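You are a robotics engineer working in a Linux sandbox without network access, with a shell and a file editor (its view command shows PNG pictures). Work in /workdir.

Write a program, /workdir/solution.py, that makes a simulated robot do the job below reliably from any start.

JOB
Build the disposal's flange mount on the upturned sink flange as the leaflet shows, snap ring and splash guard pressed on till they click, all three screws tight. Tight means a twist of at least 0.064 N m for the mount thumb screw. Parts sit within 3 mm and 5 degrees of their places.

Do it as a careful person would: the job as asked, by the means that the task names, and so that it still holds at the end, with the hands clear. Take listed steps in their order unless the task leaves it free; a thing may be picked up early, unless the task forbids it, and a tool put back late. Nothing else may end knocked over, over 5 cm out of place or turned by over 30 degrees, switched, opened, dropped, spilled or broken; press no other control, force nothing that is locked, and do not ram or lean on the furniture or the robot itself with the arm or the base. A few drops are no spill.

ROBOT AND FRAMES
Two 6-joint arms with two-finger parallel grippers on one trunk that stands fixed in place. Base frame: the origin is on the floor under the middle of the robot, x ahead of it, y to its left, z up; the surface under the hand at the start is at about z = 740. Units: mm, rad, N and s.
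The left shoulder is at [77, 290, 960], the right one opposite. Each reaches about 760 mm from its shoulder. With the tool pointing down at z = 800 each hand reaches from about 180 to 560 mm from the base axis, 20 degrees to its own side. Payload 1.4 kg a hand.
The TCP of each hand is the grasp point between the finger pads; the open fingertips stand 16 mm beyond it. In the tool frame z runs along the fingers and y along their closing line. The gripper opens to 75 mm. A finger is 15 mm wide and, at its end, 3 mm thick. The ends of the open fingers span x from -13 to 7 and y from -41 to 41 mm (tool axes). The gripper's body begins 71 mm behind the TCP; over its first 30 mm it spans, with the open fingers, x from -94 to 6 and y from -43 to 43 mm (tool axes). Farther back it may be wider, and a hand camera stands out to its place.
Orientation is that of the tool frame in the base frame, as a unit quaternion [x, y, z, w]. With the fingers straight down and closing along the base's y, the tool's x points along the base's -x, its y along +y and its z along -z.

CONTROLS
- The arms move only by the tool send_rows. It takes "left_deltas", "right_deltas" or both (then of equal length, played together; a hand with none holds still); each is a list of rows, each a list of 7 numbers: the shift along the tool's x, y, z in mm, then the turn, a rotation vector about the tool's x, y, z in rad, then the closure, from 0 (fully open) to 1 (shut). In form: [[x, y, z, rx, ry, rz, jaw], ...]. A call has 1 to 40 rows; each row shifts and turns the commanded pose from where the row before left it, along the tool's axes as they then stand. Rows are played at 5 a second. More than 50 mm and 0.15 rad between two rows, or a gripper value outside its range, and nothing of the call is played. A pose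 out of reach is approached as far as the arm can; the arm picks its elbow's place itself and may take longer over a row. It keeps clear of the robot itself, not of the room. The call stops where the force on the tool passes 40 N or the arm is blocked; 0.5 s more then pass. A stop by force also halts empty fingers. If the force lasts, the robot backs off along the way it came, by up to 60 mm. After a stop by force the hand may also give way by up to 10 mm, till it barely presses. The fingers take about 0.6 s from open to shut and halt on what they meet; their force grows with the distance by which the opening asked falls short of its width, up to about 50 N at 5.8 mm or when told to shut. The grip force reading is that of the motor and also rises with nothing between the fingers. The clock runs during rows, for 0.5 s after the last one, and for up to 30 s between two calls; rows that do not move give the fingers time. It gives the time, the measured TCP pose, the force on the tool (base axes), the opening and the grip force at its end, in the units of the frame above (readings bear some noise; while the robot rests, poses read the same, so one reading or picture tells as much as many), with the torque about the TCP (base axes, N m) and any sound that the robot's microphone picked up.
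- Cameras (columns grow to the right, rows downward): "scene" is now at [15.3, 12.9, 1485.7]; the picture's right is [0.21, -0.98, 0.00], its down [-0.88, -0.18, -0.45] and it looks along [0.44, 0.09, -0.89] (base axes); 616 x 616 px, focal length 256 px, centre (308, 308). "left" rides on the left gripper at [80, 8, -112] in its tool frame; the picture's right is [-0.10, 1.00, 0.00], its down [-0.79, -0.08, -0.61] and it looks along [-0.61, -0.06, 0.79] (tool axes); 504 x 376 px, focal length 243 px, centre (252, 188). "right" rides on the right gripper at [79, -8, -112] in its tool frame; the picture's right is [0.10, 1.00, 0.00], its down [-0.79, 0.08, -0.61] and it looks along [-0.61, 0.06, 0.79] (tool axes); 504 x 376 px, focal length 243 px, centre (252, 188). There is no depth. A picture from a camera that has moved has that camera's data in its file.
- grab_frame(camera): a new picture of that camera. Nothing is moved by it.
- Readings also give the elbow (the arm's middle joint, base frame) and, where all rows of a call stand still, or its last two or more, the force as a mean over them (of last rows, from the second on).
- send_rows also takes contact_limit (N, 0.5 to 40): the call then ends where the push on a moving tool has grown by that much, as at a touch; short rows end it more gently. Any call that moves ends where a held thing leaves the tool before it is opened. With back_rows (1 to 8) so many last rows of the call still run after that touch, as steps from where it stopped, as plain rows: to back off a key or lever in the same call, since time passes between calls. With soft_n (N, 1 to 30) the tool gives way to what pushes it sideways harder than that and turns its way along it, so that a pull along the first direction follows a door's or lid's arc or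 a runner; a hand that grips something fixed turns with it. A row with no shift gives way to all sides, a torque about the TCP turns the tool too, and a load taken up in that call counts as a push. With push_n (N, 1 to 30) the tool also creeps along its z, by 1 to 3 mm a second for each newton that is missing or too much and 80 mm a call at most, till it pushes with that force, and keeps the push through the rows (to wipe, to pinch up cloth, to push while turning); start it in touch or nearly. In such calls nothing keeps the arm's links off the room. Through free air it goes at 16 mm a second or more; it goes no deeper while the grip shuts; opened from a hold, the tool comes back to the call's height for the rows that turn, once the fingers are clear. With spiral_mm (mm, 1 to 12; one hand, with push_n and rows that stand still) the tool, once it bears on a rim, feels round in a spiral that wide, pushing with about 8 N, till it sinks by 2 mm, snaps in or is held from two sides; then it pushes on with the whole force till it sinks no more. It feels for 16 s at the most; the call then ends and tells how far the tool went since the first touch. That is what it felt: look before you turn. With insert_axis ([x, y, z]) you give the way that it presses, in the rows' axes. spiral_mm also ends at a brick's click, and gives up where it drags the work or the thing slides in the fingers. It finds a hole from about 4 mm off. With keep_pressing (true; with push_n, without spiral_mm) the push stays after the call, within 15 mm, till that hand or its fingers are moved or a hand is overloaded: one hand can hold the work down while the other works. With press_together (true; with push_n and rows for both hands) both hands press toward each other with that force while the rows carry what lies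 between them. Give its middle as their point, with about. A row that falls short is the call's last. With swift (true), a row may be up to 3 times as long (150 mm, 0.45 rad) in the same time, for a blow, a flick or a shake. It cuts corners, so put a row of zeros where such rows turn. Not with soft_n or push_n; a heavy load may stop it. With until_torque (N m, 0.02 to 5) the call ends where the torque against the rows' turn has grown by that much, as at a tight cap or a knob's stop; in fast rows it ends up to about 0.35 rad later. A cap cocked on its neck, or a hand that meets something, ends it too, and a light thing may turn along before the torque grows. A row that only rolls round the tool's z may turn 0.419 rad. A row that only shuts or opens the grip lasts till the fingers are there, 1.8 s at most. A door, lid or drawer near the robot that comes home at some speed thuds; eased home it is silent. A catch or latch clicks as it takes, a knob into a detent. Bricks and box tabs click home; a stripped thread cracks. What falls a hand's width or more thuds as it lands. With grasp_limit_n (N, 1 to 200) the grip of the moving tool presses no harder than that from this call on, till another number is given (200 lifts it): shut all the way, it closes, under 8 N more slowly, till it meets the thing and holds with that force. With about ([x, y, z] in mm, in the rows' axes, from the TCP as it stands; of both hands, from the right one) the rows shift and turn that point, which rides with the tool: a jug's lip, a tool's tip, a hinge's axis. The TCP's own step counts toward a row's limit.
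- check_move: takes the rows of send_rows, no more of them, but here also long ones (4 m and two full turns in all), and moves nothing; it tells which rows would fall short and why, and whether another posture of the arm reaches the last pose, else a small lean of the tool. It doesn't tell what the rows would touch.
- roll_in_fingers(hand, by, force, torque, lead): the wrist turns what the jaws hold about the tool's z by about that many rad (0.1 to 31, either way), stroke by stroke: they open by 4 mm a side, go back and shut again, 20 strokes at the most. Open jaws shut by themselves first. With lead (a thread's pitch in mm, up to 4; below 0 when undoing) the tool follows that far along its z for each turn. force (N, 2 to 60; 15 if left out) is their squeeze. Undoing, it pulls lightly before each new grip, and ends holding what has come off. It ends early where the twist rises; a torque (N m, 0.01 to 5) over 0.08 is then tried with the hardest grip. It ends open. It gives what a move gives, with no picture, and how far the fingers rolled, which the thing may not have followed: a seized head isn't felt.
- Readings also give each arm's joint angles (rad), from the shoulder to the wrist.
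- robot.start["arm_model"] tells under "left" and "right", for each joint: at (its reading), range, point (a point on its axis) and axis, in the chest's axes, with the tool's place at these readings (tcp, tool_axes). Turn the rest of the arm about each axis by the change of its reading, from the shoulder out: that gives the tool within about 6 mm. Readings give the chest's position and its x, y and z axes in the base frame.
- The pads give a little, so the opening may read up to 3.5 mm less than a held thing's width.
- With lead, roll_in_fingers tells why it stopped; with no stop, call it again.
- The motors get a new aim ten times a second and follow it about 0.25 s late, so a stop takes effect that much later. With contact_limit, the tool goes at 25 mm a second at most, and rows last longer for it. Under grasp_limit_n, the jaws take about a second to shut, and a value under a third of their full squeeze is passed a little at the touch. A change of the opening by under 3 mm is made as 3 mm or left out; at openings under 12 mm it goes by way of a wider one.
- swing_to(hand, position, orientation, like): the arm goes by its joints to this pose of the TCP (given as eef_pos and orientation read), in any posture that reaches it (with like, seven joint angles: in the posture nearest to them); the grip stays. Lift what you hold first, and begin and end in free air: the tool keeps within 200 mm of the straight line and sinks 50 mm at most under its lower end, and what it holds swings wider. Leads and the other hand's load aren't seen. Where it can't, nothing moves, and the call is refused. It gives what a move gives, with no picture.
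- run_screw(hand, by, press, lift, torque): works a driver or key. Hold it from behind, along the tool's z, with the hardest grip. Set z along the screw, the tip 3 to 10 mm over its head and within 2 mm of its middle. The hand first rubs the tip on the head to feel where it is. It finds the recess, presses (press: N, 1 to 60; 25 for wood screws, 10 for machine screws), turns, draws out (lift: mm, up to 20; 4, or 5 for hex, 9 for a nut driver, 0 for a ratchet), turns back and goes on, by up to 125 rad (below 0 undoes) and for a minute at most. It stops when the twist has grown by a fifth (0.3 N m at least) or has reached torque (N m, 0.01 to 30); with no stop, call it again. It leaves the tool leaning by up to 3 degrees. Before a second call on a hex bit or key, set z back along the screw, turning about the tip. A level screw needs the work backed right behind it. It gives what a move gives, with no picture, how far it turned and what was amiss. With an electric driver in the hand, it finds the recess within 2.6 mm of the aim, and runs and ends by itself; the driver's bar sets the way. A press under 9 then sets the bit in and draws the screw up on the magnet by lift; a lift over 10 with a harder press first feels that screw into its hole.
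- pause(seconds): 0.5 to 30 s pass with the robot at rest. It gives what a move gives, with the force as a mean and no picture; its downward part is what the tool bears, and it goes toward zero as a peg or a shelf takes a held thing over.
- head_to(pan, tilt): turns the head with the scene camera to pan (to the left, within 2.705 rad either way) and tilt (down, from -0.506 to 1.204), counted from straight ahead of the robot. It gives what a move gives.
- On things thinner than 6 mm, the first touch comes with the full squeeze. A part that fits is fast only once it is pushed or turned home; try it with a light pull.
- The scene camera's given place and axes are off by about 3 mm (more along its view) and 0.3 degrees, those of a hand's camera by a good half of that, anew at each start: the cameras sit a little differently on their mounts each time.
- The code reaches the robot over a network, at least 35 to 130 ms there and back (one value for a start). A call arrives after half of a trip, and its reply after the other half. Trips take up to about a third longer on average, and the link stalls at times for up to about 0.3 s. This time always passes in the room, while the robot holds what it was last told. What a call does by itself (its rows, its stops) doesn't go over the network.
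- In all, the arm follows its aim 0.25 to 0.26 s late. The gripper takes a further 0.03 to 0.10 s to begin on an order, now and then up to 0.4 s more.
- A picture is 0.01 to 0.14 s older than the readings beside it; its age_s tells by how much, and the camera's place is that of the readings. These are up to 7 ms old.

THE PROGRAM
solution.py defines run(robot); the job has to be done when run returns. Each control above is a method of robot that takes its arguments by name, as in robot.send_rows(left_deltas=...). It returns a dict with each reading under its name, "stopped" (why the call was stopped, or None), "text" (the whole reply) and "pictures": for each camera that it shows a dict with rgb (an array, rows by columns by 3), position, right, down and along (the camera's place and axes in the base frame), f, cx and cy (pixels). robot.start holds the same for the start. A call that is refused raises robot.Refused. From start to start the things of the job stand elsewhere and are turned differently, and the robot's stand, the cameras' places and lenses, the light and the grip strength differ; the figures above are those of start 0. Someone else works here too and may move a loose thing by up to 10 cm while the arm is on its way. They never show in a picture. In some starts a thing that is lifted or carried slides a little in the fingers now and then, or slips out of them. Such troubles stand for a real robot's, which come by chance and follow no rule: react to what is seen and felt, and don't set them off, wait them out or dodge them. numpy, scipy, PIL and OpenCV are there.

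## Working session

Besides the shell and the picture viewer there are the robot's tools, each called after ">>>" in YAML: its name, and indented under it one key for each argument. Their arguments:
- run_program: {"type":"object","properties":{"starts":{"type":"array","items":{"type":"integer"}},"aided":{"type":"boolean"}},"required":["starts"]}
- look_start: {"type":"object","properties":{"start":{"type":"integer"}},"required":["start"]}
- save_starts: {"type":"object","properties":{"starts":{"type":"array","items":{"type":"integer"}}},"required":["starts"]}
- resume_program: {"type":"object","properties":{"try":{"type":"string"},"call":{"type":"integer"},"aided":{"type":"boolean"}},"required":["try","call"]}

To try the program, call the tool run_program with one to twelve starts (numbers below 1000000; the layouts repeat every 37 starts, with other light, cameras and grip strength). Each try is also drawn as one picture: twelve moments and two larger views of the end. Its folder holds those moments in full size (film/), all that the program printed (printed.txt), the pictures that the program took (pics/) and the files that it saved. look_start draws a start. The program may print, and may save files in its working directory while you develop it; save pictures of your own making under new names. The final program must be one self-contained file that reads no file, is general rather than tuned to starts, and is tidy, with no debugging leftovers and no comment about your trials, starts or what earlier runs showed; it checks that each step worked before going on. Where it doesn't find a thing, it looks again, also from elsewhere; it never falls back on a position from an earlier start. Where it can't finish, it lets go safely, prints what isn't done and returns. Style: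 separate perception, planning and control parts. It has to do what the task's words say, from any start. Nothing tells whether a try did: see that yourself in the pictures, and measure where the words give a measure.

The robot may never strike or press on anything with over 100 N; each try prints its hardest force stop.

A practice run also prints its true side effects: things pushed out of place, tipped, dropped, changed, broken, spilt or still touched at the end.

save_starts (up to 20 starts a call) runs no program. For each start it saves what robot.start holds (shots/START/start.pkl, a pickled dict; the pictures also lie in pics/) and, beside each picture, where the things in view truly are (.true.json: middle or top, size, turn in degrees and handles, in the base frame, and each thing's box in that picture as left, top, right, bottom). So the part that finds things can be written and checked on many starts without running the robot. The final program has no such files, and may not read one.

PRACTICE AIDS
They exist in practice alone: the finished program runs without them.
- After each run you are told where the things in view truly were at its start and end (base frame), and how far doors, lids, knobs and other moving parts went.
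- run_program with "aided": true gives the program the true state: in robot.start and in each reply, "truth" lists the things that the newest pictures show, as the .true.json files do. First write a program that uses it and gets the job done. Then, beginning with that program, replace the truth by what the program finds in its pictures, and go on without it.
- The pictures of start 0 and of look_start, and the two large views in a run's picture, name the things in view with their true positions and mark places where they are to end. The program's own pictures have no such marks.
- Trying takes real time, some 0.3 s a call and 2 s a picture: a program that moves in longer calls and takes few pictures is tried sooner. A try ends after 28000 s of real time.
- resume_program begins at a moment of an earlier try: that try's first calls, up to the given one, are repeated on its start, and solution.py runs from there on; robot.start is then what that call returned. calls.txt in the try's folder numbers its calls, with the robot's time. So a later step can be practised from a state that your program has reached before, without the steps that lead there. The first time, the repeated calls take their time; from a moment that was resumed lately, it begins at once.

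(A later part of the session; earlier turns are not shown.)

```bash
cd /workdir && cat src/c_view.py src/d_find.py
```

```text
# ======================================================================
# Perception: pictures and edge fits
# ======================================================================

# The left hand's outline in its own picture, with the jaws open and shut.
HAND_OPEN = np.array([(188, 160), (165, 190), (95, 252), (82, 274), (130, 345), (150, 376), (370, 376),
                      (410, 335), (446, 276), (412, 230), (340, 175), (317, 149), (313, 165), (328, 262),
                      (258, 268), (258, 300), (194, 300), (194, 175)], float)
HAND_SHUT = np.array([(250, 155), (238, 182), (188, 245), (148, 278), (130, 345), (150, 376), (385, 376),
                      (398, 335), (385, 290), (312, 238), (264, 182), (253, 155), (250, 170), (252, 262),
                      (252, 268), (252, 300), (252, 300), (252, 170)], float)


class View:
    """A hand camera's picture with the camera's pose."""

    def __init__(self, picture, camera, side, opening):
        self.camera, self.focal = camera, picture["f"]
        self.middle = np.array([picture["cx"], picture["cy"]], float)
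        image = cv2.GaussianBlur(picture["rgb"].astype(np.float32), (0, 0), 0.6)
        red, green, blue = cv2.split(image)
        total = red + green + blue + 30
        self.channels = np.dstack([np.sqrt(total / 765), (red - blue) / total,
                                   (1.5 * green - 0.75 * (red + blue)) / total])
        self.size = np.array(image.shape[1::-1])
        outline = HAND_SHUT + (HAND_OPEN - HAND_SHUT) * opening / 75
        if side == "right":
            outline = outline * [-1, 1] + [self.size[0], 0]
        hand = cv2.fillPoly(np.zeros(image.shape[:2], np.uint8), [outline.round().astype(np.int32)], 1)
        self.blocked = cv2.dilate(hand, cv2.getStructuringElement(cv2.MORPH_ELLIPSE, (11, 11))) > 0
        self.blocked[:3] = self.blocked[-3:] = self.blocked[:, :3] = self.blocked[:, -3:] = True
        if self.eye[2] > CHEST_TOP:
            self.blocked |= self.ground(self.grid(1), CHEST_TOP)[..., 0] < CHEST_FRONT - 4

    @property
    def eye(self):
        return self.camera[:3, 3]

    def grid(self, step):
        return np.stack(np.meshgrid(np.arange(0, self.size[0], step), np.arange(0, self.size[1], step)), -1) + 0.5

    def project(self, points):
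        local = (points - self.eye) @ self.camera[:3, :3]
        depth = np.where(local[..., 2:] > 10, local[..., 2:], 1e-3)
        return local[..., :2] / depth * self.focal + self.middle

    def ground(self, pixels, height):
        """Where the rays through these pixels meet a level; far away where they do not."""
        rays = np.concatenate([(pixels - self.middle) / self.focal, np.ones_like(pixels[..., :1])], -1)
        rays = rays @ self.camera[:3, :3].T
        return self.eye + rays * (height - self.eye[2]) / np.minimum(rays[..., 2:], -1e-3)

    def shows(self, pixels):
        index = np.clip(pixels, 0, self.size - 1).astype(int)
        return ~self.blocked[index[..., 1], index[..., 0]]

    def sample(self, pixels):
        return cv2.remap(self.channels, np.clip(pixels - 0.5, -9, 999).astype(np.float32), None,
                         cv2.INTER_CUBIC, borderMode=cv2.BORDER_REPLICATE)

    def sees(self, points, others=()):
        """Which points are hidden neither by the hand nor by the others, given as shapes with their poses."""
        seen = self.shows(self.project(points))
        for other, place in others:
            back = inverse(place)
            seen &= ~other.hides(apply(back, points), apply(back, self.eye), slack=-1.0)
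        return seen

    def expect(self, shape, frame, others=(), clip=True):
        """The edge points in view: their rows, pixels and outward directions."""
        rows = shape.edges(apply(inverse(frame), self.eye))
        if clip:
            rows = rows[self.sees(apply(frame, rows[:, :3]), others)]
        points = apply(frame, rows[:, :3])
        pixels = self.project(points)
        along = self.project(points + 0.1 * rows[:, 3:6] @ frame[:3, :3].T) - pixels
        outside = self.project(points + 0.1 * rows[:, 6:9] @ frame[:3, :3].T) - pixels
        out = along[:, ::-1] * [1, -1] / (np.linalg.norm(along, axis=1, keepdims=True) + 1e-12)
        return rows, pixels, out * np.where((out * outside).sum(1, keepdims=True) < 0, -1, 1)

    def find_edges(self, looks, pixels, out, spread):
        """For each point, the distance to the likeliest edge across it, and a weight."""
        if not len(pixels):
            return np.zeros(0), np.zeros(0)
        reach = math.ceil(2.5 * spread) + 1.5
        steps = np.arange(-reach, reach + 0.1, 0.5)
        grid = pixels[:, None] + steps[None, :, None] * out[:, None]
        beside = (out[:, ::-1] * [1, -1])[:, None]
        profile = sum(self.sample(grid + k * beside) for k in (-1, 0, 1)) / 3
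        change = profile[:, :-2] - profile[:, 2:]
        edge = np.where(looks.any(1)[:, None], (change * looks[:, None]).sum(2), np.linalg.norm(change, axis=2))
        before, here, after, steps = edge[:, :-2], edge[:, 1:-1], edge[:, 2:], steps[2:-2]
        peak = (here >= before) & (here > after) & (here > 0.01)
        merit = np.where(peak, np.sqrt(np.abs(here)) * np.exp(-0.5 * (steps / spread) ** 2), 0)
        best = (np.arange(len(pixels)), merit.argmax(1))
        bend = np.minimum(before[best] - 2 * here[best] + after[best], -1e-9)
        distance = steps[best[1]] + np.clip(0.25 * (before[best] - after[best]) / bend, -0.5, 0.5)
        return distance, np.where(merit[best] > 0, np.minimum(1, here[best] / 0.035), 0)

    def sensitivity(self, points, out, origin):
        """How the points move across their edges as their thing is nudged."""
        local = (points - self.eye) @ self.camera[:3, :3]
        gain = np.c_[out, -(out * local[:, :2]).sum(1) / local[:, 2]] * self.focal / local[:, 2:]
        gain = gain @ self.camera[:3, :3].T
        return np.c_[gain, np.cross(points - origin, gain)]


class Fit:
    """A fitted pose, its information matrix, and how well the picture bears it out.

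    Support is the share of its visible edge points that agree, and keyed the same of its key edges.
    Share tells how much of it is in view; merit weighs the support by that.
    """

    def __init__(self, view, shape, frame, information, agrees, keys):
        self.view, self.shape, self.frame, self.information = view, shape, frame, information
        self.support = agrees.mean() if len(agrees) else 0.0
        self.keyed = agrees[keys].sum() / max(12, keys.sum())
        self.share = len(agrees) / max(1, len(shape.edges(apply(inverse(frame), view.eye))))
        self.merit = self.support * min(1.0, 1.3 * self.share) ** 0.5

    @property
    def elevation(self):
        """The angle by which the camera stands over the thing's plane."""
        eye = apply(inverse(self.frame), self.view.eye)
        return math.asin(eye[2] / norm(eye))

    def colour(self, others=()):
        """The face's middling brightness, warmth and greenness."""
        points = apply(self.frame, self.shape.skin[0])
        points = points[self.view.sees(points, others)]
        return np.median(self.view.sample(self.view.project(points)[None])[0], 0) if len(points) else np.full(3, -9.0)

    def has_colour(self, others=()):
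        colour, (_, low, high) = self.colour(others), self.shape.skin
        return bool(np.all((low <= colour) & (colour <= high)))


def fit_shape(view, shape, frame, leeway, spreads=(4, 2.5, 1.5, 1, 1), others=(), prior=None, pivot=None, keys=True):
    """Fits a shape to the picture's edges.

    Leeway is the spread of the three shifts and three turns away from the prior pose, along and about
    the axes of the pivot. Without keys, the marks that depend on the thing's turn are left out.
    """
    prior = frame if prior is None else prior
    pivot = shift(*prior[:3, 3]) if pivot is None else pivot
    axes, lever = pivot[:3, :3].T, pivot[:3, 3] - prior[:3, 3]
    motion = np.block([[axes, axes @ np.cross(np.eye(3), lever).T], [0 * axes, axes]])
    stiffness = motion.T @ np.diag(1 / np.array(leeway, float) ** 2) @ motion
    for spread in spreads:
        rows, pixels, out = view.expect(shape, frame, others)
        used = (rows[:, 13] == 0) | keys
        rows, pixels, out = rows[used], pixels[used], out[used]
        distance, strength = view.find_edges(rows[:, 9:12], pixels, out, spread)
        target = pixels + distance[:, None] * out
        scale = max(0.35, 0.35 * spread)
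        for _ in range(3):
            points = apply(frame, rows[:, :3])
            miss = ((target - view.project(points)) * out).sum(1)
            weight = strength / (1 + (miss / scale) ** 2) / (2 * scale) ** 2
            slope = view.sensitivity(points, out, frame[:3, 3])
            information = slope.T @ (slope * weight[:, None])
            pull = slope.T @ (weight * miss) + stiffness @ offset(prior, frame)
            frame = nudged(frame, np.linalg.solve(information + stiffness, pull))
    return Fit(view, shape, frame, information, (strength > 0.3) * np.exp(-0.5 * (miss / 0.7) ** 2), rows[:, 13] > 0)


# ======================================================================
# Perception: finding things
# ======================================================================

def likely_places(view, shape, frame, reach, count, keys=False):
    """The best few places within reach of a pose, at its height and attitude, by the edges around them."""
    coarse = float(np.clip(1.7 * view.focal / norm(view.eye - frame[:3, 3]), 1.0, 3.0))
    smooth = cv2.GaussianBlur(view.channels, (0, 0), 0.8 * coarse)
    slopes = np.stack(np.gradient(smooth, axis=(1, 0)), -1) * coarse
    places, tile = view.ground(view.grid(round(2 * coarse)), frame[2, 3]), 24
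    wanted = np.linalg.norm(places - frame[:3, 3], axis=-1) < reach
    scores = np.zeros(wanted.shape, np.float32)
    for top, left in itertools.product(range(0, scores.shape[0], tile), range(0, scores.shape[1], tile)):
        area = np.s_[top:top + tile, left:left + tile]
        spots = places[area][wanted[area]]
        if not len(spots):
            continue
        rows, _, out = view.expect(shape, pose(frame, spots.mean(0)), clip=False)
        used = np.flatnonzero((rows[:, 13] == 0) | keys)
        used = used[np.linspace(0, len(used) - 1, min(len(used), 56)).astype(int)]
        looks, out = rows[used, 9:12], out[used]
        at = view.project(spots[:, None] + rows[used, :3] @ frame[:3, :3].T)
        seen, index = view.shows(at), np.clip(at, 0, view.size - 1).astype(int)
        slope = slopes[index[..., 1], index[..., 0]]
        across = -np.einsum("gncd,nd->gnc", slope, out)
        along = np.linalg.norm(np.einsum("gncd,nd->gnc", slope, out[:, ::-1] * [1, -1]), axis=2)
        edge = np.where(looks.any(1), (across * looks).sum(2), np.linalg.norm(across, axis=2))
        votes = np.clip((edge - along) / 0.012, 0, 1) * seen
        scores[area][wanted[area]] = votes.sum(1) / np.maximum(seen.sum(1), 0.75 * len(used))
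    peaks = np.flatnonzero((scores == cv2.dilate(scores, np.ones((5, 5)))) & (scores > 0.15))
    peaks = peaks[np.argsort(-scores.flat[peaks])[:count]]
    return [(scores.flat[peak], pose(frame, places.reshape(-1, 3)[peak])) for peak in peaks]


def search(view, shape, frames, reach, leeway, others=(), count=5, keys=False):
    """Fits of a shape within reach of any of these poses, the best first."""
    places = sorted((place for frame in frames for place in likely_places(view, shape, frame, reach, count, keys)),
                    key=lambda place: -place[0])
    fits = [fit_shape(view, shape, frame, leeway, (4, 3, 2, 1.5, 1, 1), others, keys=keys)
            for _, frame in places[:count]]
    return sorted((fit for fit in fits if fit.has_colour(others)), key=lambda fit: -fit.merit)


def tumbled(point):
    """Poses in which a ring may come to lie over a point: on the table, the board or the neck, or between them."""
    slopes = [(0, 0)] + [(tilt * math.cos(way), tilt * math.sin(way))
                         for tilt in (0.18, 0.38, 0.6) for way in np.arange(0, 360, 45) * DEG]
    return [shift(*point[:2], TABLE + height) @ turn(*slope) for height in range(6, 78, 14) for slope in slopes]


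def polish(fit, leeway, others):
    """The best fit nearby, begun nearer and farther along the line of sight and at other slopes."""
    for _ in range(3):
        ray = fit.frame[:3, 3] - fit.view.eye
        starts = [nudged(fit.frame, np.r_[ray * farther, roll, pitch, 0])
                  for farther, roll, pitch in itertools.product((-0.04, 0, 0.04), *[(-0.1, 0, 0.1)] * 2)]
        best = max((fit_shape(fit.view, fit.shape, start, leeway, others=others) for start in starts),
                   key=lambda fit: fit.merit)
        if best.merit < fit.merit + 0.02:
            break
        fit = best
    return fit


def find_board(view, near, others=()):
    """The board's fit, turned as nearly like the given pose as its square allows, or None."""
    def fit_from(frame):
        return fit_shape(view, BOARD, laid(frame, TABLE), [30, 30, 15, 0.06, 0.06, 0.15],
                         (8, 6, 4, 3, 2, 1.5, 1, 1), others)

    best = fit_shape(view, BOARD, near, [6, 6, 4, 0.02, 0.02, 0.03], others=others, prior=laid(near, TABLE))
    if best.merit < 0.65:
        best = max(best, fit_from(near), key=lambda fit: fit.merit)
    if best.merit < 0.58:
        places = [place for yaw in np.arange(-40, 50, 10) * DEG
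                  for place in likely_places(view, BOARD, level(*near[:2, 3], TABLE, yaw_of(near) + yaw), 280, 2, True)]
        places = sorted(places, key=lambda place: -place[0])[:4]
        best = max([best] + [fit_from(frame) for _, frame in places], key=lambda fit: fit.merit)
    return best if best.merit > 0.5 and best.support > 0.58 else None


def label_signs(fit):
    """For each side of the board, from -y round to -x, how much it looks like the labelled one; 0 if unseen."""
    signs, along = np.zeros(4), np.r_[np.arange(-60, 60, 2), np.arange(-96, -87), np.arange(88, 97)]
    face = np.array([(x, -100, z) for x in along for z in range(10, 22, 2)], float)
    for side in range(4):
        frame = fit.frame @ turn(z=side * math.pi / 2)
        towards, points = apply(inverse(frame), fit.view.eye) - (0, -100, 15), apply(frame, face)
        warmth, seen = fit.view.sample(fit.view.project(points)[None])[0, :, 1], fit.view.sees(points)
        middle, ends = warmth[seen & (np.abs(face[:, 0]) < 70)], warmth[seen & (np.abs(face[:, 0]) > 70)]
        if -towards[1] > 0.2 * norm(towards) and len(middle) > 100 and len(ends) > 30:
            signs[side] = np.median(ends) - np.median(middle) - 0.045
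    return signs


def tray_points(view):
    """Places on the table that the green trays cover."""
    green = cv2.erode((view.channels[..., 2] > 0.07).astype(np.uint8), np.ones((5, 5))) > 0
    rows, columns = np.nonzero((green & ~view.blocked)[::3, ::3])
    points = view.ground(3.0 * np.c_[columns, rows], TABLE + 4)
    return points[np.linalg.norm(points - view.eye, axis=1) < 600, :2]


def fit_held(view, shape, tool, held, gripped, others=()):
    """Fits a thing between the fingertips, and tells whether it has slid there since it was gripped.

    What the picture leaves open, such as the distance of a screw, is taken from how it was gripped.
    Only a clearly better fit is believed against that.
    """
    pivot = pose(tool, apply(tool @ held, (0, 0, HEAD_FOOT + 4))) if shape is SCREW else tool @ shift(2, 0, 11)
    swivel = 0.001 if shape is SCREW else 0.03 if shape.tabs else 0.15
    firm = [0.3, 1.5, 1, 0.03, 0.03, swivel] if shape is SCREW else [0.8, 0.8, 0.8, 0.03, 0.03, swivel]
    loose = firm if shape is SCREW else [4, 2, 4, 0.06, 0.1, swivel]

    def fit_from(frame, leeway, prior=None, spreads=(4, 2.5, 1.5, 1, 1)):
        return fit_shape(view, shape, frame, leeway, spreads, others, prior, pivot)

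    def moved(x, z, roll, pitch):
        return pivot @ shift(x, 0, z) @ turn(roll, pitch) @ inverse(pivot) @ tool @ held

    free, slid = fit_from(tool @ held, loose), False
    if free.support < 0.72:
        if shape is SCREW:
            moves = itertools.product((0, -1.5, 1.5), range(0, 13, 3), [0], (0, -0.1, 0.1, -0.2, 0.2))
        else:
            moves = [*itertools.product((0, -5, 5), (0, 7), (0, -0.08, 0.08), (0, -0.12, 0.12)),
                     *((0, 5, *droop) for tilt in (-0.3, -0.19, 0.19, 0.3) for droop in ((tilt, 0), (0, tilt)))]
        free = max([free] + [fit_from(moved(*move), loose) for move in moves], key=lambda fit: fit.merit)
    if shape is SCREW or free.support < 0.6:
        best = fit_from(tool @ held, firm, tool @ gripped)
    else:
        best = fit_from(free.frame, firm, tool @ gripped, (2, 1.5, 1, 1))
    if free.support > max(0.74, best.support + 0.16):
        LOG('      slid: free fit taken %.2f %.2f' % (best.support, free.support))  # dev
        best, slid = free, True
    turned = read_turn(best, np.zeros(360), others) if shape is GUARD else None
    if turned is not None:
        best.frame = turned
    return best, slid


def swept(section, azimuth=0.0):
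    """Points given by radius and height, at each degree round the z axis."""
    angle = azimuth + np.arange(360) * DEG
    return np.stack([np.outer(section[:, 0], np.cos(angle)), np.outer(section[:, 0], np.sin(angle)),
                     np.outer(section[:, 1], np.ones(360))], -1).reshape(-1, 3)


def mark_profile(fit, others=()):
    """For each degree by which the ring may be turned from its pose, the evidence for or against its mark there.

    A mark looks like the ring and stands out from both its flanks; it counts by how many pixels it would fill.
    """
    view, shape, frame = fit.view, fit.shape, fit.frame
    section, azimuth, half, look = shape.mark
    local, half = swept(section, azimuth), round(half / DEG)
    eye, points = apply(inverse(frame), view.eye), apply(frame, local)
    behind = eye + (local - eye) * (eye[2] + 1) / (eye[2] - local[:, 2:])
    free = (view.sees(points, others) & ~shape.hides(behind, eye, slack=-0.4, count=1)).reshape(-1, 360)
    pixels = view.project(points).reshape(-1, 360, 2)
    value = view.sample(pixels) @ look

    def window(first, last):
        total, count = (sum(np.roll(rows, -k, 1) for k in range(first, last + 1)) for rows in (value * free, free))
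        return np.where(count > (last - first + 1) / 3, total / np.maximum(count, 1), np.nan)

    inside = window(1 - half, half - 1)
    flanks = np.fmax(window(-2 * half - 2, -half - 2), window(half + 2, 2 * half + 2))
    unlike = np.maximum(0, fit.colour(others) @ look - inside)
    votes = np.tanh((inside - flanks) / 0.12) * np.exp(-0.5 * (unlike / 0.06) ** 2) - 0.4 / shape.folds
    counted, cells = ~np.isnan(votes), np.where(free, pixels.astype(int) @ [1, 1000], -1)
    area = np.array([len(np.unique(cells[counted[:, k]].take(range(k + 1 - half, k + half), 1, mode="wrap")))
                     for k in range(360)])
    profile = np.nansum(votes, 0) / np.maximum(counted.sum(0), 1) * np.minimum(1, area / 80)
    return np.tile(profile.reshape(shape.folds, -1).sum(0), shape.folds)


def slit_profile(fit, others=()):
    """For each degree by which the guard may be turned from its pose, how well its eight slits show there."""
    view, frame = fit.view, fit.frame
    local = swept(np.array([(radius, 3.0) for radius in range(12, 30)]))
    points = apply(frame, local)
    free = view.sees(points, others) & ~GUARD.hides(local, apply(inverse(frame), view.eye), slack=-1.5, count=2)
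    free = free.reshape(-1, 360)
    free &= np.roll(free, 5, 1) & np.roll(free, -5, 1)
    colour = view.sample(view.project(points).reshape(-1, 360, 2))
    line = ((colour - (np.roll(colour, 5, 1) + np.roll(colour, -5, 1)) / 2) * free[..., None]).mean(0)
    return 3 * np.tile(np.linalg.norm(line, axis=1).reshape(8, -1).sum(0), 8)


def read_turn(fit, profile, others=(), least=0.25):
    """Adds a view's evidence to a profile; gives the turned pose once the profile has one clear peak, else None."""
    shape = fit.shape
    profile += slit_profile(fit, others) if shape is GUARD else mark_profile(fit, others)
    peak, period = profile.argmax(), 360 / shape.folds
    rival = profile[np.abs(wrap(np.arange(360) - peak, period)) > min(20, period / 4)].max()
    LOG('      profile', peak, 'peak %.2f rival %.2f' % (profile[peak], rival))  # dev
    if profile[peak] < least or profile[peak] < 1.6 * rival:
        return None
    frame = fit.frame @ turn(z=wrap(peak, period) * DEG)
    if shape in (GASKET, MOUNTING_RING):
        frame = fit_shape(fit.view, shape, frame, [2, 2, 2, 0.02, 0.02, 0.06], (2.5, 1.5, 1, 1), others).frame
    return frame
```

```bash
cd /workdir && cat src/m_job.py src/e_bench.py
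```

```text
# ======================================================================
# Control: looking round and moving parts
# ======================================================================

class Load:
    """A part in a hand, with its pose in the tool frame when gripped and now.

    Its home is where it can be laid down; it is bound for the neck or a lug, with a yaw.
    """

    def __init__(self, hand, part, pinch, home, lug):
        self.hand, self.part, self.pinch, self.home, self.lug, self.yaw = hand, part, pinch, home, lug, 0.0
        self.gripped, self.held, self.in_sight, self.left_at = None, None, True, None

    @property
    def frame(self):
        return self.hand.tool @ self.held

    @property
    def outline(self):
        return apply(self.held, self.part.shape.rows[::4, :3])

    @property
    def carrying_height(self):
        return TABLE + 112 + self.hand.tool[2, 3] - self.frame[2, 3]

    def tool_for(self, frame):
        return frame @ inverse(self.held)

    def is_lower(self, by):
        """Takes in that it is lower than it looked, and so farther along the camera's line of sight."""
        ray = self.frame[:3, 3] - self.hand.calibration.camera(self.hand.tool)[:3, 3]
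        self.gripped = self.held = inverse(self.hand.tool) @ shift(*ray * by / -ray[2]) @ self.frame


class Worker:
    """The two hands, of which one works at a time, and what they have seen.

    The stray is the last load, from when it leaves the fingers till it has been seen again.
    """

    SIDES = (0, 20), (70, 20), (-70, 20), (35, 30), (-35, 30), (0, 35), (100, 10), (-100, 10), (0, 0)

    def __init__(self, robot):
        self.hands = Hand(robot, "left"), Hand(robot, "right")
        self.arms = [hand.arm for hand in self.hands]
        self.bench, self.working = Bench(PARTS), self.hands[1]
        self.stray, self.setbacks = None, 0

    @property
    def load(self):
        return self.hands[0].load or self.hands[1].load

    def load_shapes(self):
        return [(self.load.part.shape, self.load.frame)] if self.load else []

    def nearest_hands(self, frame):
        return sorted(self.hands, key=lambda hand: hand.arm.distance(frame[:3, 3]))

    def make_room_for(self, hand):
        if hand is not self.working:
            self.working.park()
            self.working = hand
            hand.renew_aim()

    def look_at(self, hand, point, yaw, lean, distance):
        """A view of a point with an empty hand, or None if the arm cannot take the pose."""
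        target = hand.arm.within_reach(viewpoint(point, yaw, lean, distance))
        if target is None:
            return None
        self.make_room_for(hand)
        if hand.closure < 1:
            hand.lift_to(TABLE + 135)
            hand.grip(0)
        try:
            hand.travel(target, TABLE + 135)
        except OutOfReach:
            return None
        return hand.look()

    def find_flange(self, hand):
        """Looks for the board where it was last seen, and then all over the table in front of the robot."""
        places = [shift(x, y, TABLE) for y in (0, 150, -150) for x in (420, 540, 320)]
        if self.bench.board is not None:
            places = [self.bench.board] + [pose(self.bench.board, place[:3, 3]) for place in places]
        for place in places:
            point = place[:3, 3]
            view = self.look_at(hand, point, hand.arm.heading(point) / 2, 10 * DEG, 390)
            if view and self.bench.see_board(view, near=None if place is self.bench.board else place):
                return
        raise Trouble("the sink flange was not found")

    def check_board(self, hand, close=False):
        """A view from where the hand is, in which the board has been found where it was."""
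        before, view = self.bench.board, self.see_load() if hand.load else hand.look()
        seen = (self.bench.track_board if close else self.bench.see_board)(view, self.load_shapes())
        if not seen or norm(self.bench.board[:2, 3] - before[:2, 3]) > 20:
            raise Trouble("the sink flange is no longer where it was")
        return view

    def fit_fingers(self, hand):
        """Learns where the hand's camera sits from its picture of the open fingers."""
        for x in (0, 0, 100, 200):
            view = hand.look()
            view.blocked[:] = False
            fit = fit_shape(view, finger_shape(hand.opening), hand.tool, [2, 2, 2, 0.002, 0.002, 0.002],
                            (6, 4, 2.5, 1.5, 1, 1))
            LOG('   fingers %.2f' % fit.support, offset(inverse(hand.tool) @ fit.frame, np.eye(4)))  # dev
            if fit.support > 0.6:
                hand.calibration.mount = inverse(fit.frame) @ view.camera
                return
            hand.travel(pose(DOWN, (300 + x, hand.sign * 330, 920)))

    def calibrate(self, hand):
        """Learns the arm's errors from views of the board; gives the signs of where its label is."""
        hand.calibration.forget()
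        self.find_flange(hand)
        signs = np.zeros(4)
        for yaw, lean in ((0, 30), (55, 0), (-45, 5), (-90, 30), (-115, 5), (-20, 15), (-70, 15)):
            view = self.look_at(hand, apply(self.bench.board, (0, 0, 20)), hand.sign * yaw * DEG, lean * DEG, 300)
            fit = view and self.bench.see_board(view)
            if fit:
                hand.calibration.learn(hand.joints, hand.way, fit)
                self.bench.board = hand.calibration.board
                signs += label_signs(fit)
                LOG('   cal', yaw, lean, 'misfit %.1f' % hand.calibration.misfit, fmt(self.bench.board), label_signs(fit))  # dev
            if hand.calibration.misfit > 80:
                raise Trouble("the sink flange did not keep still")
            if len(hand.calibration.sightings) == 5:
                return signs
        raise Trouble("the sink flange was seen from too few sides")

    def survey(self, hand, parts, yaw=0.0, y=270):
        """Scans one hand's side of the table for loose parts."""
        for x, lean in ((310, 5), (450, 10), (590, 20)):
            point = np.array([x, hand.sign * y, TABLE])
            view = self.look_at(hand, point, yaw, lean * DEG, 380)
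            if view:
                self.bench.scan(view, point, parts)

    def views_round(self, point):
        """Views of a point from side after side, beginning elsewhere after each setback."""
        hand = self.nearest_hands(shift(*point))[0]
        for yaw, lean in np.roll(self.SIDES, -2 * self.setbacks, axis=0) * DEG:
            view = self.look_at(hand, point, hand.arm.heading(point) + yaw, lean, 250)
            if view:
                yield view

    def inspect(self, part, point, find, patience=2):
        """Looks at a loose part till its pose is clear; None if it is not there.

        Find gives the part's fit in a view, near a point, or None.
        """
        point, profile, hits, misses = np.array(point), np.zeros(360), 0, 0
        for view in self.views_round(point):
            fit = find(view, part, point)
            if not fit:
                misses += 1
                if misses >= patience + 2 * bool(hits):
                    break
                continue
            hits, centred = hits + 1, norm(fit.frame[:2, 3] - point[:2]) < 25
            point[:], found = fit.frame[:3, 3], fit.frame
            profile *= centred
            if part.shape.folds:
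                found = read_turn(fit, profile, self.bench.stack(), 0.25 if hits < 5 else 0.15)
            if found is not None and centred:
                return found
        return None

    def revisit(self, part, count):
        """Goes through a part's sightings till one proves true; of the likeliest few, the nearest is first."""
        bench = self.bench
        while bench.sightings[part]:
            likeliest = sorted(bench.sightings[part], key=lambda sighting: -sighting[0])[:count]
            frame = min((place for _, place in likeliest), key=lambda place: place[0, 3])
            found = self.inspect(part, frame[:3, 3], bench.find_near)
            bench.forget(part, frame)
            if found is not None:
                bench.note(part, found, 2.0)
                return found
        return None

    def locate(self, part, count=1):
        """The pose of a loose part, of which there may be several: where it was seen, where it fell, or elsewhere."""
        found = self.revisit(part, count)
        if found is None and self.stray:
            found = self.inspect(part, self.stray.left_at, self.bench.find_fallen, patience=5)
        for (yaw, y), hand in itertools.product(((0, 270), (0.7, 130), (-0.7, 400)), self.hands):
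            if found is None:
                self.survey(hand, [part], yaw * hand.sign, y)
                found = self.revisit(part, count)
        if found is None:
            raise Trouble(f"the {part.name} was not found")
        return found

    def feeder(self, part):
        """The hand on whose side a loose part lies."""
        _, frame = max(self.bench.sightings[part] or [(0, self.locate(part))], key=lambda sighting: sighting[0])
        return self.nearest_hands(frame)[0]

    def pick(self, load, frame, grasp):
        """Pinches a loose part and lifts it."""
        hand, part, pinch = load.hand, load.part, load.pinch

        def seen():
            place = self.bench.refit(hand.look(), part, frame)
            if place is None:
                raise Trouble(f"the {part.name} is no longer where it was")
            return place

        self.make_room_for(hand)
        hand.grip(pinch.opening)
        hand.travel(shift(0, 0, 60) @ frame @ grasp, TABLE + 135)
        frame = seen()
        hand.move(shift(0, 0, 25) @ frame @ grasp)
        frame = seen()
        for _ in range(3):
            hand.settle(frame @ grasp, 1.0, run_up=22, tries=3)
            frame = seen()
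            miss = apply(inverse(frame @ grasp) @ hand.tool, TIP) - TIP
            LOG('   before grip miss', miss)  # dev
            if np.all(np.abs(miss) < [1.6, 2.0, 1.6]):
                break
        load.gripped = load.held = inverse(hand.tool) @ frame
        hand.grip(0)
        LOG('   gripped', hand.opening)  # dev
        if not pinch.holds(hand.opening):
            raise Trouble(f"the {part.name} is not between the fingers")
        hand.load, self.stray = load, None
        hand.rise(25, stride=5)
        hand.rise(25)
        self.see_load()
        self.bench.forget(part, frame)

    def see_load(self):
        """Looks how the load sits in the fingers now; gives the view."""
        load = self.load
        if not load.pinch.holds(load.hand.opening):
            raise Trouble(f"the {load.part.name} slipped out of the fingers")
        view = load.hand.look()
        fit, slid = fit_held(view, load.part.shape, load.hand.tool, load.held, load.gripped, self.bench.stack())
        held = inverse(load.hand.tool) @ fit.frame
        LOG('      held', load.part.name, 'open', load.hand.opening, 'sup %.2f' % fit.support, 'slid', offset(held, load.gripped) * [1, 1, 1, 57, 57, 57], TRUE(load.part.name, True))  # dev
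        SHOW(view, 'held', [(load.part.shape, fit.frame)])  # dev
        load.in_sight = fit.support > 0.3
        if fit.support > 0.45:
            load.held, load.gripped = held, held if slid else load.gripped
        return view

    def goal(self, height, aside=(0, 0)):
        """The pose that the load is bound for, at a height."""
        return self.bench.foot(self.load.lug) @ turn(z=self.load.yaw) @ shift(*aside, height)

    def see_load_over(self):
        """The load's pose relative to its goal, from one view of both."""
        view = self.check_board(self.load.hand, close=True)
        if self.load.lug is not None:
            self.bench.see_lugs(view, self.load_shapes())
        place = inverse(self.goal(0)) @ self.load.frame
        LOG('   over', fmt(place), 'f', self.load.hand.force)  # dev
        return place

    def lower(self):
        """Centres the load over the neck or a lug, starts it on, and lets go of it as low as the fingers can go.

        Each time that it lands on the rim, the aim is put right by where it landed, and later also varied in a spiral.
        """
        load, hand, part = self.load, self.load.hand, self.load.part
        depth, correction = min(9, part.entry - part.lowest), np.zeros(2)
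        for attempt in range(12):
            radius = (attempt > 2) * (0.3 * attempt if load.lug is None else 1.0)
            aside = correction + radius * np.array([math.cos(2.4 * attempt), math.sin(2.4 * attempt)])
            for _ in range(4):
                hand.settle(load.tool_for(self.goal(part.entry + 3.5, aside)), 0.6, tries=4, point=load.held[:3, 3])
                place = self.see_load_over()
                if norm(place[:2, 3] - aside) < 1.0 and tilt_of(place) < 2 * DEG:
                    break
            hand.move(load.tool_for(self.goal(part.entry - depth, aside)), stride=3)
            place = self.see_load_over()
            sunk = part.entry - place[2, 3]
            play, slant = (max(3, sunk - 2), 3 * DEG) if load.lug is None else (6, 10 * DEG)
            if sunk > depth / 2 and norm(place[:2, 3]) < play and tilt_of(place) < slant:
                break
            correction = np.clip(correction - 0.4 * (place[:2, 3] - aside + correction), -2, 2)
            if load.lug is not None and abs(sunk) < depth / 2 and hand.force[2] > 3:
                load.is_lower(0.7 * (0.3 - sunk))
            hand.rise(12, stride=4)
        else:
            raise Trouble(f"the {part.name} would not go on")
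        LOG('   attempts', attempt + 1)  # dev
        if part.lowest < part.entry - depth:
            hand.move(load.tool_for(self.goal(part.lowest)), stride=4)
        self.release()

    def part_with(self):
        """Notes where the load has left the fingers."""
        self.stray, self.load.left_at = self.load, self.load.frame[:3, 3]
        self.stray.hand.load = None

    def release(self):
        hand = self.load.hand
        self.part_with()
        hand.grip(hand.opening + 13)
        hand.rise(20, stride=6)
        hand.rise(40)

    def put_down(self, frame):
        """Lays the load down in a pose."""
        load, hand = self.load, self.load.hand
        nearby = norm(load.frame[:2, 3] - frame[:2, 3]) < 20
        hand.travel(load.tool_for(shift(0, 0, 30) @ frame), load.carrying_height - 40 * nearby)
        self.see_load()
        hand.settle(load.tool_for(shift(0, 0, 20) @ frame), 1.0, tries=3)
        hand.move(load.tool_for(frame), stride=4)
        self.bench.note(load.part, frame, 2.0)
        self.release()

    def put_back(self):
        self.put_down(self.load.home)

    def recover(self):
        """After trouble: frees any hand that holds no part, and lifts both clear."""
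        for hand in self.hands:
            if hand.load and (not hand.load.pinch.holds(hand.opening) or "left the tool" in hand.report):
                self.part_with()
            if hand.tool[2, 3] < TABLE + 130:
                if hand.closure == 1 and hand.opening > 0.6 and not hand.load:
                    hand.grip(hand.opening + 13)
                hand.rise(25, stride=6)
                hand.lift_to(TABLE + 140)


class Bench:
    """What is known of the things on the table.

    Loose parts are kept as sightings, each a score and a pose; mounted parts as their poses on the board,
    and the screws as their heights in the lugs of the mounting ring.
    """

    def __init__(self, parts):
        self.board, self.trays = None, np.zeros((0, 2))
        self.sightings, self.mounted, self.screws = {part: [] for part in parts}, {}, {}

    @property
    def ring_yaw(self):
        """How the mounting ring is turned on the board."""
        return yaw_of(self.mounted[MOUNTING])

    @ring_yaw.setter
    def ring_yaw(self, yaw):
        self.mounted[MOUNTING] = level(*self.mounted[MOUNTING][:3, 3], yaw)

    def foot(self, lug=None):
        """The frame on the table under the neck, or under a lug."""
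        if lug is None:
            return self.board
        return self.board @ laid(self.mounted[MOUNTING], 0) @ turn(z=lug) @ shift(LUG_RING, 0, 0)

    def place_of(self, part, lug=None):
        return self.board @ self.mounted[part] if lug is None else self.foot(lug) @ shift(0, 0, self.screws[lug])

    def stack(self, without=None):
        """The board and what is on it, but for one part or one lug's screw, as shapes with their poses."""
        return ([(BOARD, self.board)]
                + [(part.shape, self.place_of(part)) for part in self.mounted if part is not without]
                + [(SCREW, self.place_of(THUMB_SCREW, lug)) for lug in self.screws if lug != without])

    def around(self, frame):
        """The things that a hand has to keep clear of when it takes the part at this pose."""
        return self.stack() + [(part.resting_shape, place) for part, sightings in self.sightings.items()
                               for score, place in sightings if score > 0.6 and norm(place[:2, 3] - frame[:2, 3]) > 30]

    def see_board(self, view, others=(), near=None):
        """Fits the board and notes its pose; None if it is not in view."""
        if near is None:
            near, others = self.board, list(others) + self.stack()[1:]
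        fit = find_board(view, near, others)
        LOG('      board', fit and 'sup %.2f merit %.2f %s' % (fit.support, fit.merit, fmt(fit.frame)), TRUE('flange'))  # dev
        if fit:
            SHOW(view, 'board', [(BOARD, fit.frame)])  # dev
            self.board = fit.frame
        return fit

    def track_board(self, view, others=()):
        """The same from close by, where little of it shows, after a short move of the hand."""
        fit = fit_shape(view, BOARD, self.board, [2, 2, 1, 0.006, 0.006, 0.008], (3, 2, 1.2, 1),
                        list(others) + self.stack()[1:])
        LOG('      track', 'sup %.2f share %.2f key %.2f %s' % (fit.support, fit.share, fit.keyed, fmt(fit.frame)), TRUE('flange'))  # dev
        if fit.support < 0.6 or fit.share < 0.15:
            return self.see_board(view, others)
        SHOW(view, 'track', [(BOARD, fit.frame)])  # dev
        self.board = fit.frame
        return fit

    def see_mounted(self, view, part, lug=None, play=1.5):
        """Fits a mounted part near its noted place, in a view in which the board has been seen."""
        leeway = [1.0, 1.0, play, 0.03, 0.03, part.leeway(0, True)[5]]
        fit = fit_shape(view, part.shape, self.place_of(part, lug), leeway,
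                        others=self.stack(part if lug is None else lug))
        LOG('      mounted', part.name, 'sup %.2f share %.2f' % (fit.support, fit.share), fmt(inverse(self.board) @ fit.frame), TRUE(part.name, True))  # dev
        SHOW(view, 'mounted', [(part.shape, fit.frame)])  # dev
        return fit

    def see_lugs(self, view, others=()):
        """Notes how the mounting ring, with its screws, is turned now; tells whether that is clear."""
        shape = mounting_ring_shape([(lug, height - MOUNTING.seat) for lug, height in self.screws.items()])
        others = list(others) + [thing for thing in self.stack(MOUNTING) if thing[0] is not SCREW]
        fits = []
        for change in sorted(range(-56, 57, 7), key=abs):
            frame = self.board @ level(0, 0, MOUNTING.seat, self.ring_yaw + change * DEG)
            fits.append(fit_shape(view, shape, frame, [1, 1, 0.15, 0.002, 0.002, 0.05], others=others))
            if fits[-1].keyed > 0.6:
                break
        best = max(fits, key=lambda fit: fit.keyed)
        rival = max([fit.keyed for fit in fits if abs(yaw_of(inverse(best.frame) @ fit.frame)) > 8 * DEG] + [0.23])
        clear = best.keyed > min(0.45, 1.3 * rival)
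        if clear:
            self.mounted[MOUNTING] = laid(inverse(self.board) @ best.frame, MOUNTING.seat)
        LOG('      lugs', 'sup %.2f key %.2f rival %.2f n %d' % (best.support, best.keyed, rival, len(fits)), fmt(inverse(self.board) @ best.frame), TRUE('mounting ring', True))  # dev
        SHOW(view, 'lugs', [(MOUNTING_RING, best.frame)])  # dev
        return clear

    def confirm(self, views, part, lug, yaw):
        """Notes a part as mounted if it looks so in most of the first three views that show the board."""
        notes, key = (self.mounted, part) if lug is None else (self.screws, lug)
        notes[key], supports = level(0, 0, part.seat, yaw) if lug is None else part.seat, []
        for view in itertools.islice(filter(self.see_board, views), 3):
            if MOUNTING in self.mounted:
                self.see_lugs(view)
            fit = self.see_mounted(view, part, lug, play=3.0 if lug is None else 1.5)
            place = inverse(self.board) @ fit.frame
            supports.append(fit.support * (abs(place[2, 3] - part.seat) < 4.5 and tilt_of(place) < 4 * DEG))
        if np.median(supports or [0]) < 0.55:
            del notes[key]
        return key in notes

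    def note(self, part, frame, score):
        """Adds a sighting, which replaces those at the same place and inherits their scores."""
        score += self.forget(part, frame)
        self.sightings[part].append((score, frame))

    def forget(self, part, frame):
        same = [norm(place[:2, 3] - frame[:2, 3]) < 25 for _, place in self.sightings[part]]
        score = sum(score for (score, _), here in zip(self.sightings[part], same) if here)
        self.sightings[part] = [sighting for sighting, here in zip(self.sightings[part], same) if not here]
        return score

    def find(self, view, part, near, reach, count=5):
        """The good fits of a loose part within reach of a point, the best first, one for each place."""
        found = []
        for fit in search(view, part.resting_shape, [shift(*near[:2], TABLE + part.lying)], reach, part.leeway(10),
                          self.stack(), count):
            place = fit.frame[:3, 3]
            if (fit.support > fit.shape.proof and fit.merit > 0.45 and norm(place[:2] - self.board[:2, 3]) > 90
                    and place[0] < 700 and all(norm(place - other.frame[:3, 3]) > 25 for other in found)):
                found.append(fit)
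                LOG('      found', part.name, 'sup %.2f merit %.2f' % (fit.support, fit.merit), fmt(fit.frame), TRUE(part.name))  # dev
        SHOW(view, 'find', [(part.resting_shape, fit.frame) for fit in found])  # dev
        return found

    def find_near(self, view, part, near):
        """The fit of a loose part at a point, or not far from it if it has been moved; or None."""
        return next(iter(self.find(view, part, near, 25) or self.find(view, part, near, 140, 8)), None)

    def find_fallen(self, view, part, near):
        """The fit of a part that has fallen near a point and may lie aslant, or None."""
        leeway, others = [10, 10, 10, 0.15, 0.15, 0.001], self.stack()
        fits = [fit for fit in search(view, part.shape, tumbled(near), 130, leeway, others, 30)
                if fit.elevation > 20 * DEG]
        fits = sorted((polish(fit, leeway, others) for fit in fits[:4]), key=lambda fit: -fit.merit)
        for fit in fits[:2]: LOG('      fallen', part.name, 'sup %.2f merit %.2f' % (fit.support, fit.merit), fmt(fit.frame), TRUE(part.name))  # dev
        SHOW(view, 'fallen', [(part.shape, fit.frame) for fit in fits[:1]])  # dev
        return fits[0] if fits and fits[0].merit > 0.6 and fits[0].elevation > 20 * DEG else None

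    def scan(self, view, near, parts):
        """Notes the trays and the loose parts that a wide view shows."""
        self.trays = np.vstack([self.trays, tray_points(view)])
        for part in parts:
            for fit in self.find(view, part, near, 330, 14 if part.shape is SCREW else 6):
                self.note(part, fit.frame, fit.merit)

    def refit(self, view, part, frame):
        """A loose part's pose, from a view close to where it was last seen; None if it is not there."""
        shape, others = part.resting_shape, self.stack()
        fits = [fit_shape(view, shape, frame, part.leeway(4, True), others=others)]
        if fits[0].support < 0.7:
            fits += search(view, shape, [frame], 20, part.leeway(6, True), others, 4, keys=True)
        fit = max(fits, key=lambda fit: fit.merit)
        LOG('      refit', part.name, 'sup %.2f first %.2f share %.2f' % (fit.support, fits[0].support, fit.share), fmt(fit.frame), TRUE(part.name))  # dev
        SHOW(view, 'refit', [(shape, fit.frame)])  # dev
        return fit.frame if fit.support > shape.proof - 0.15 else None
```

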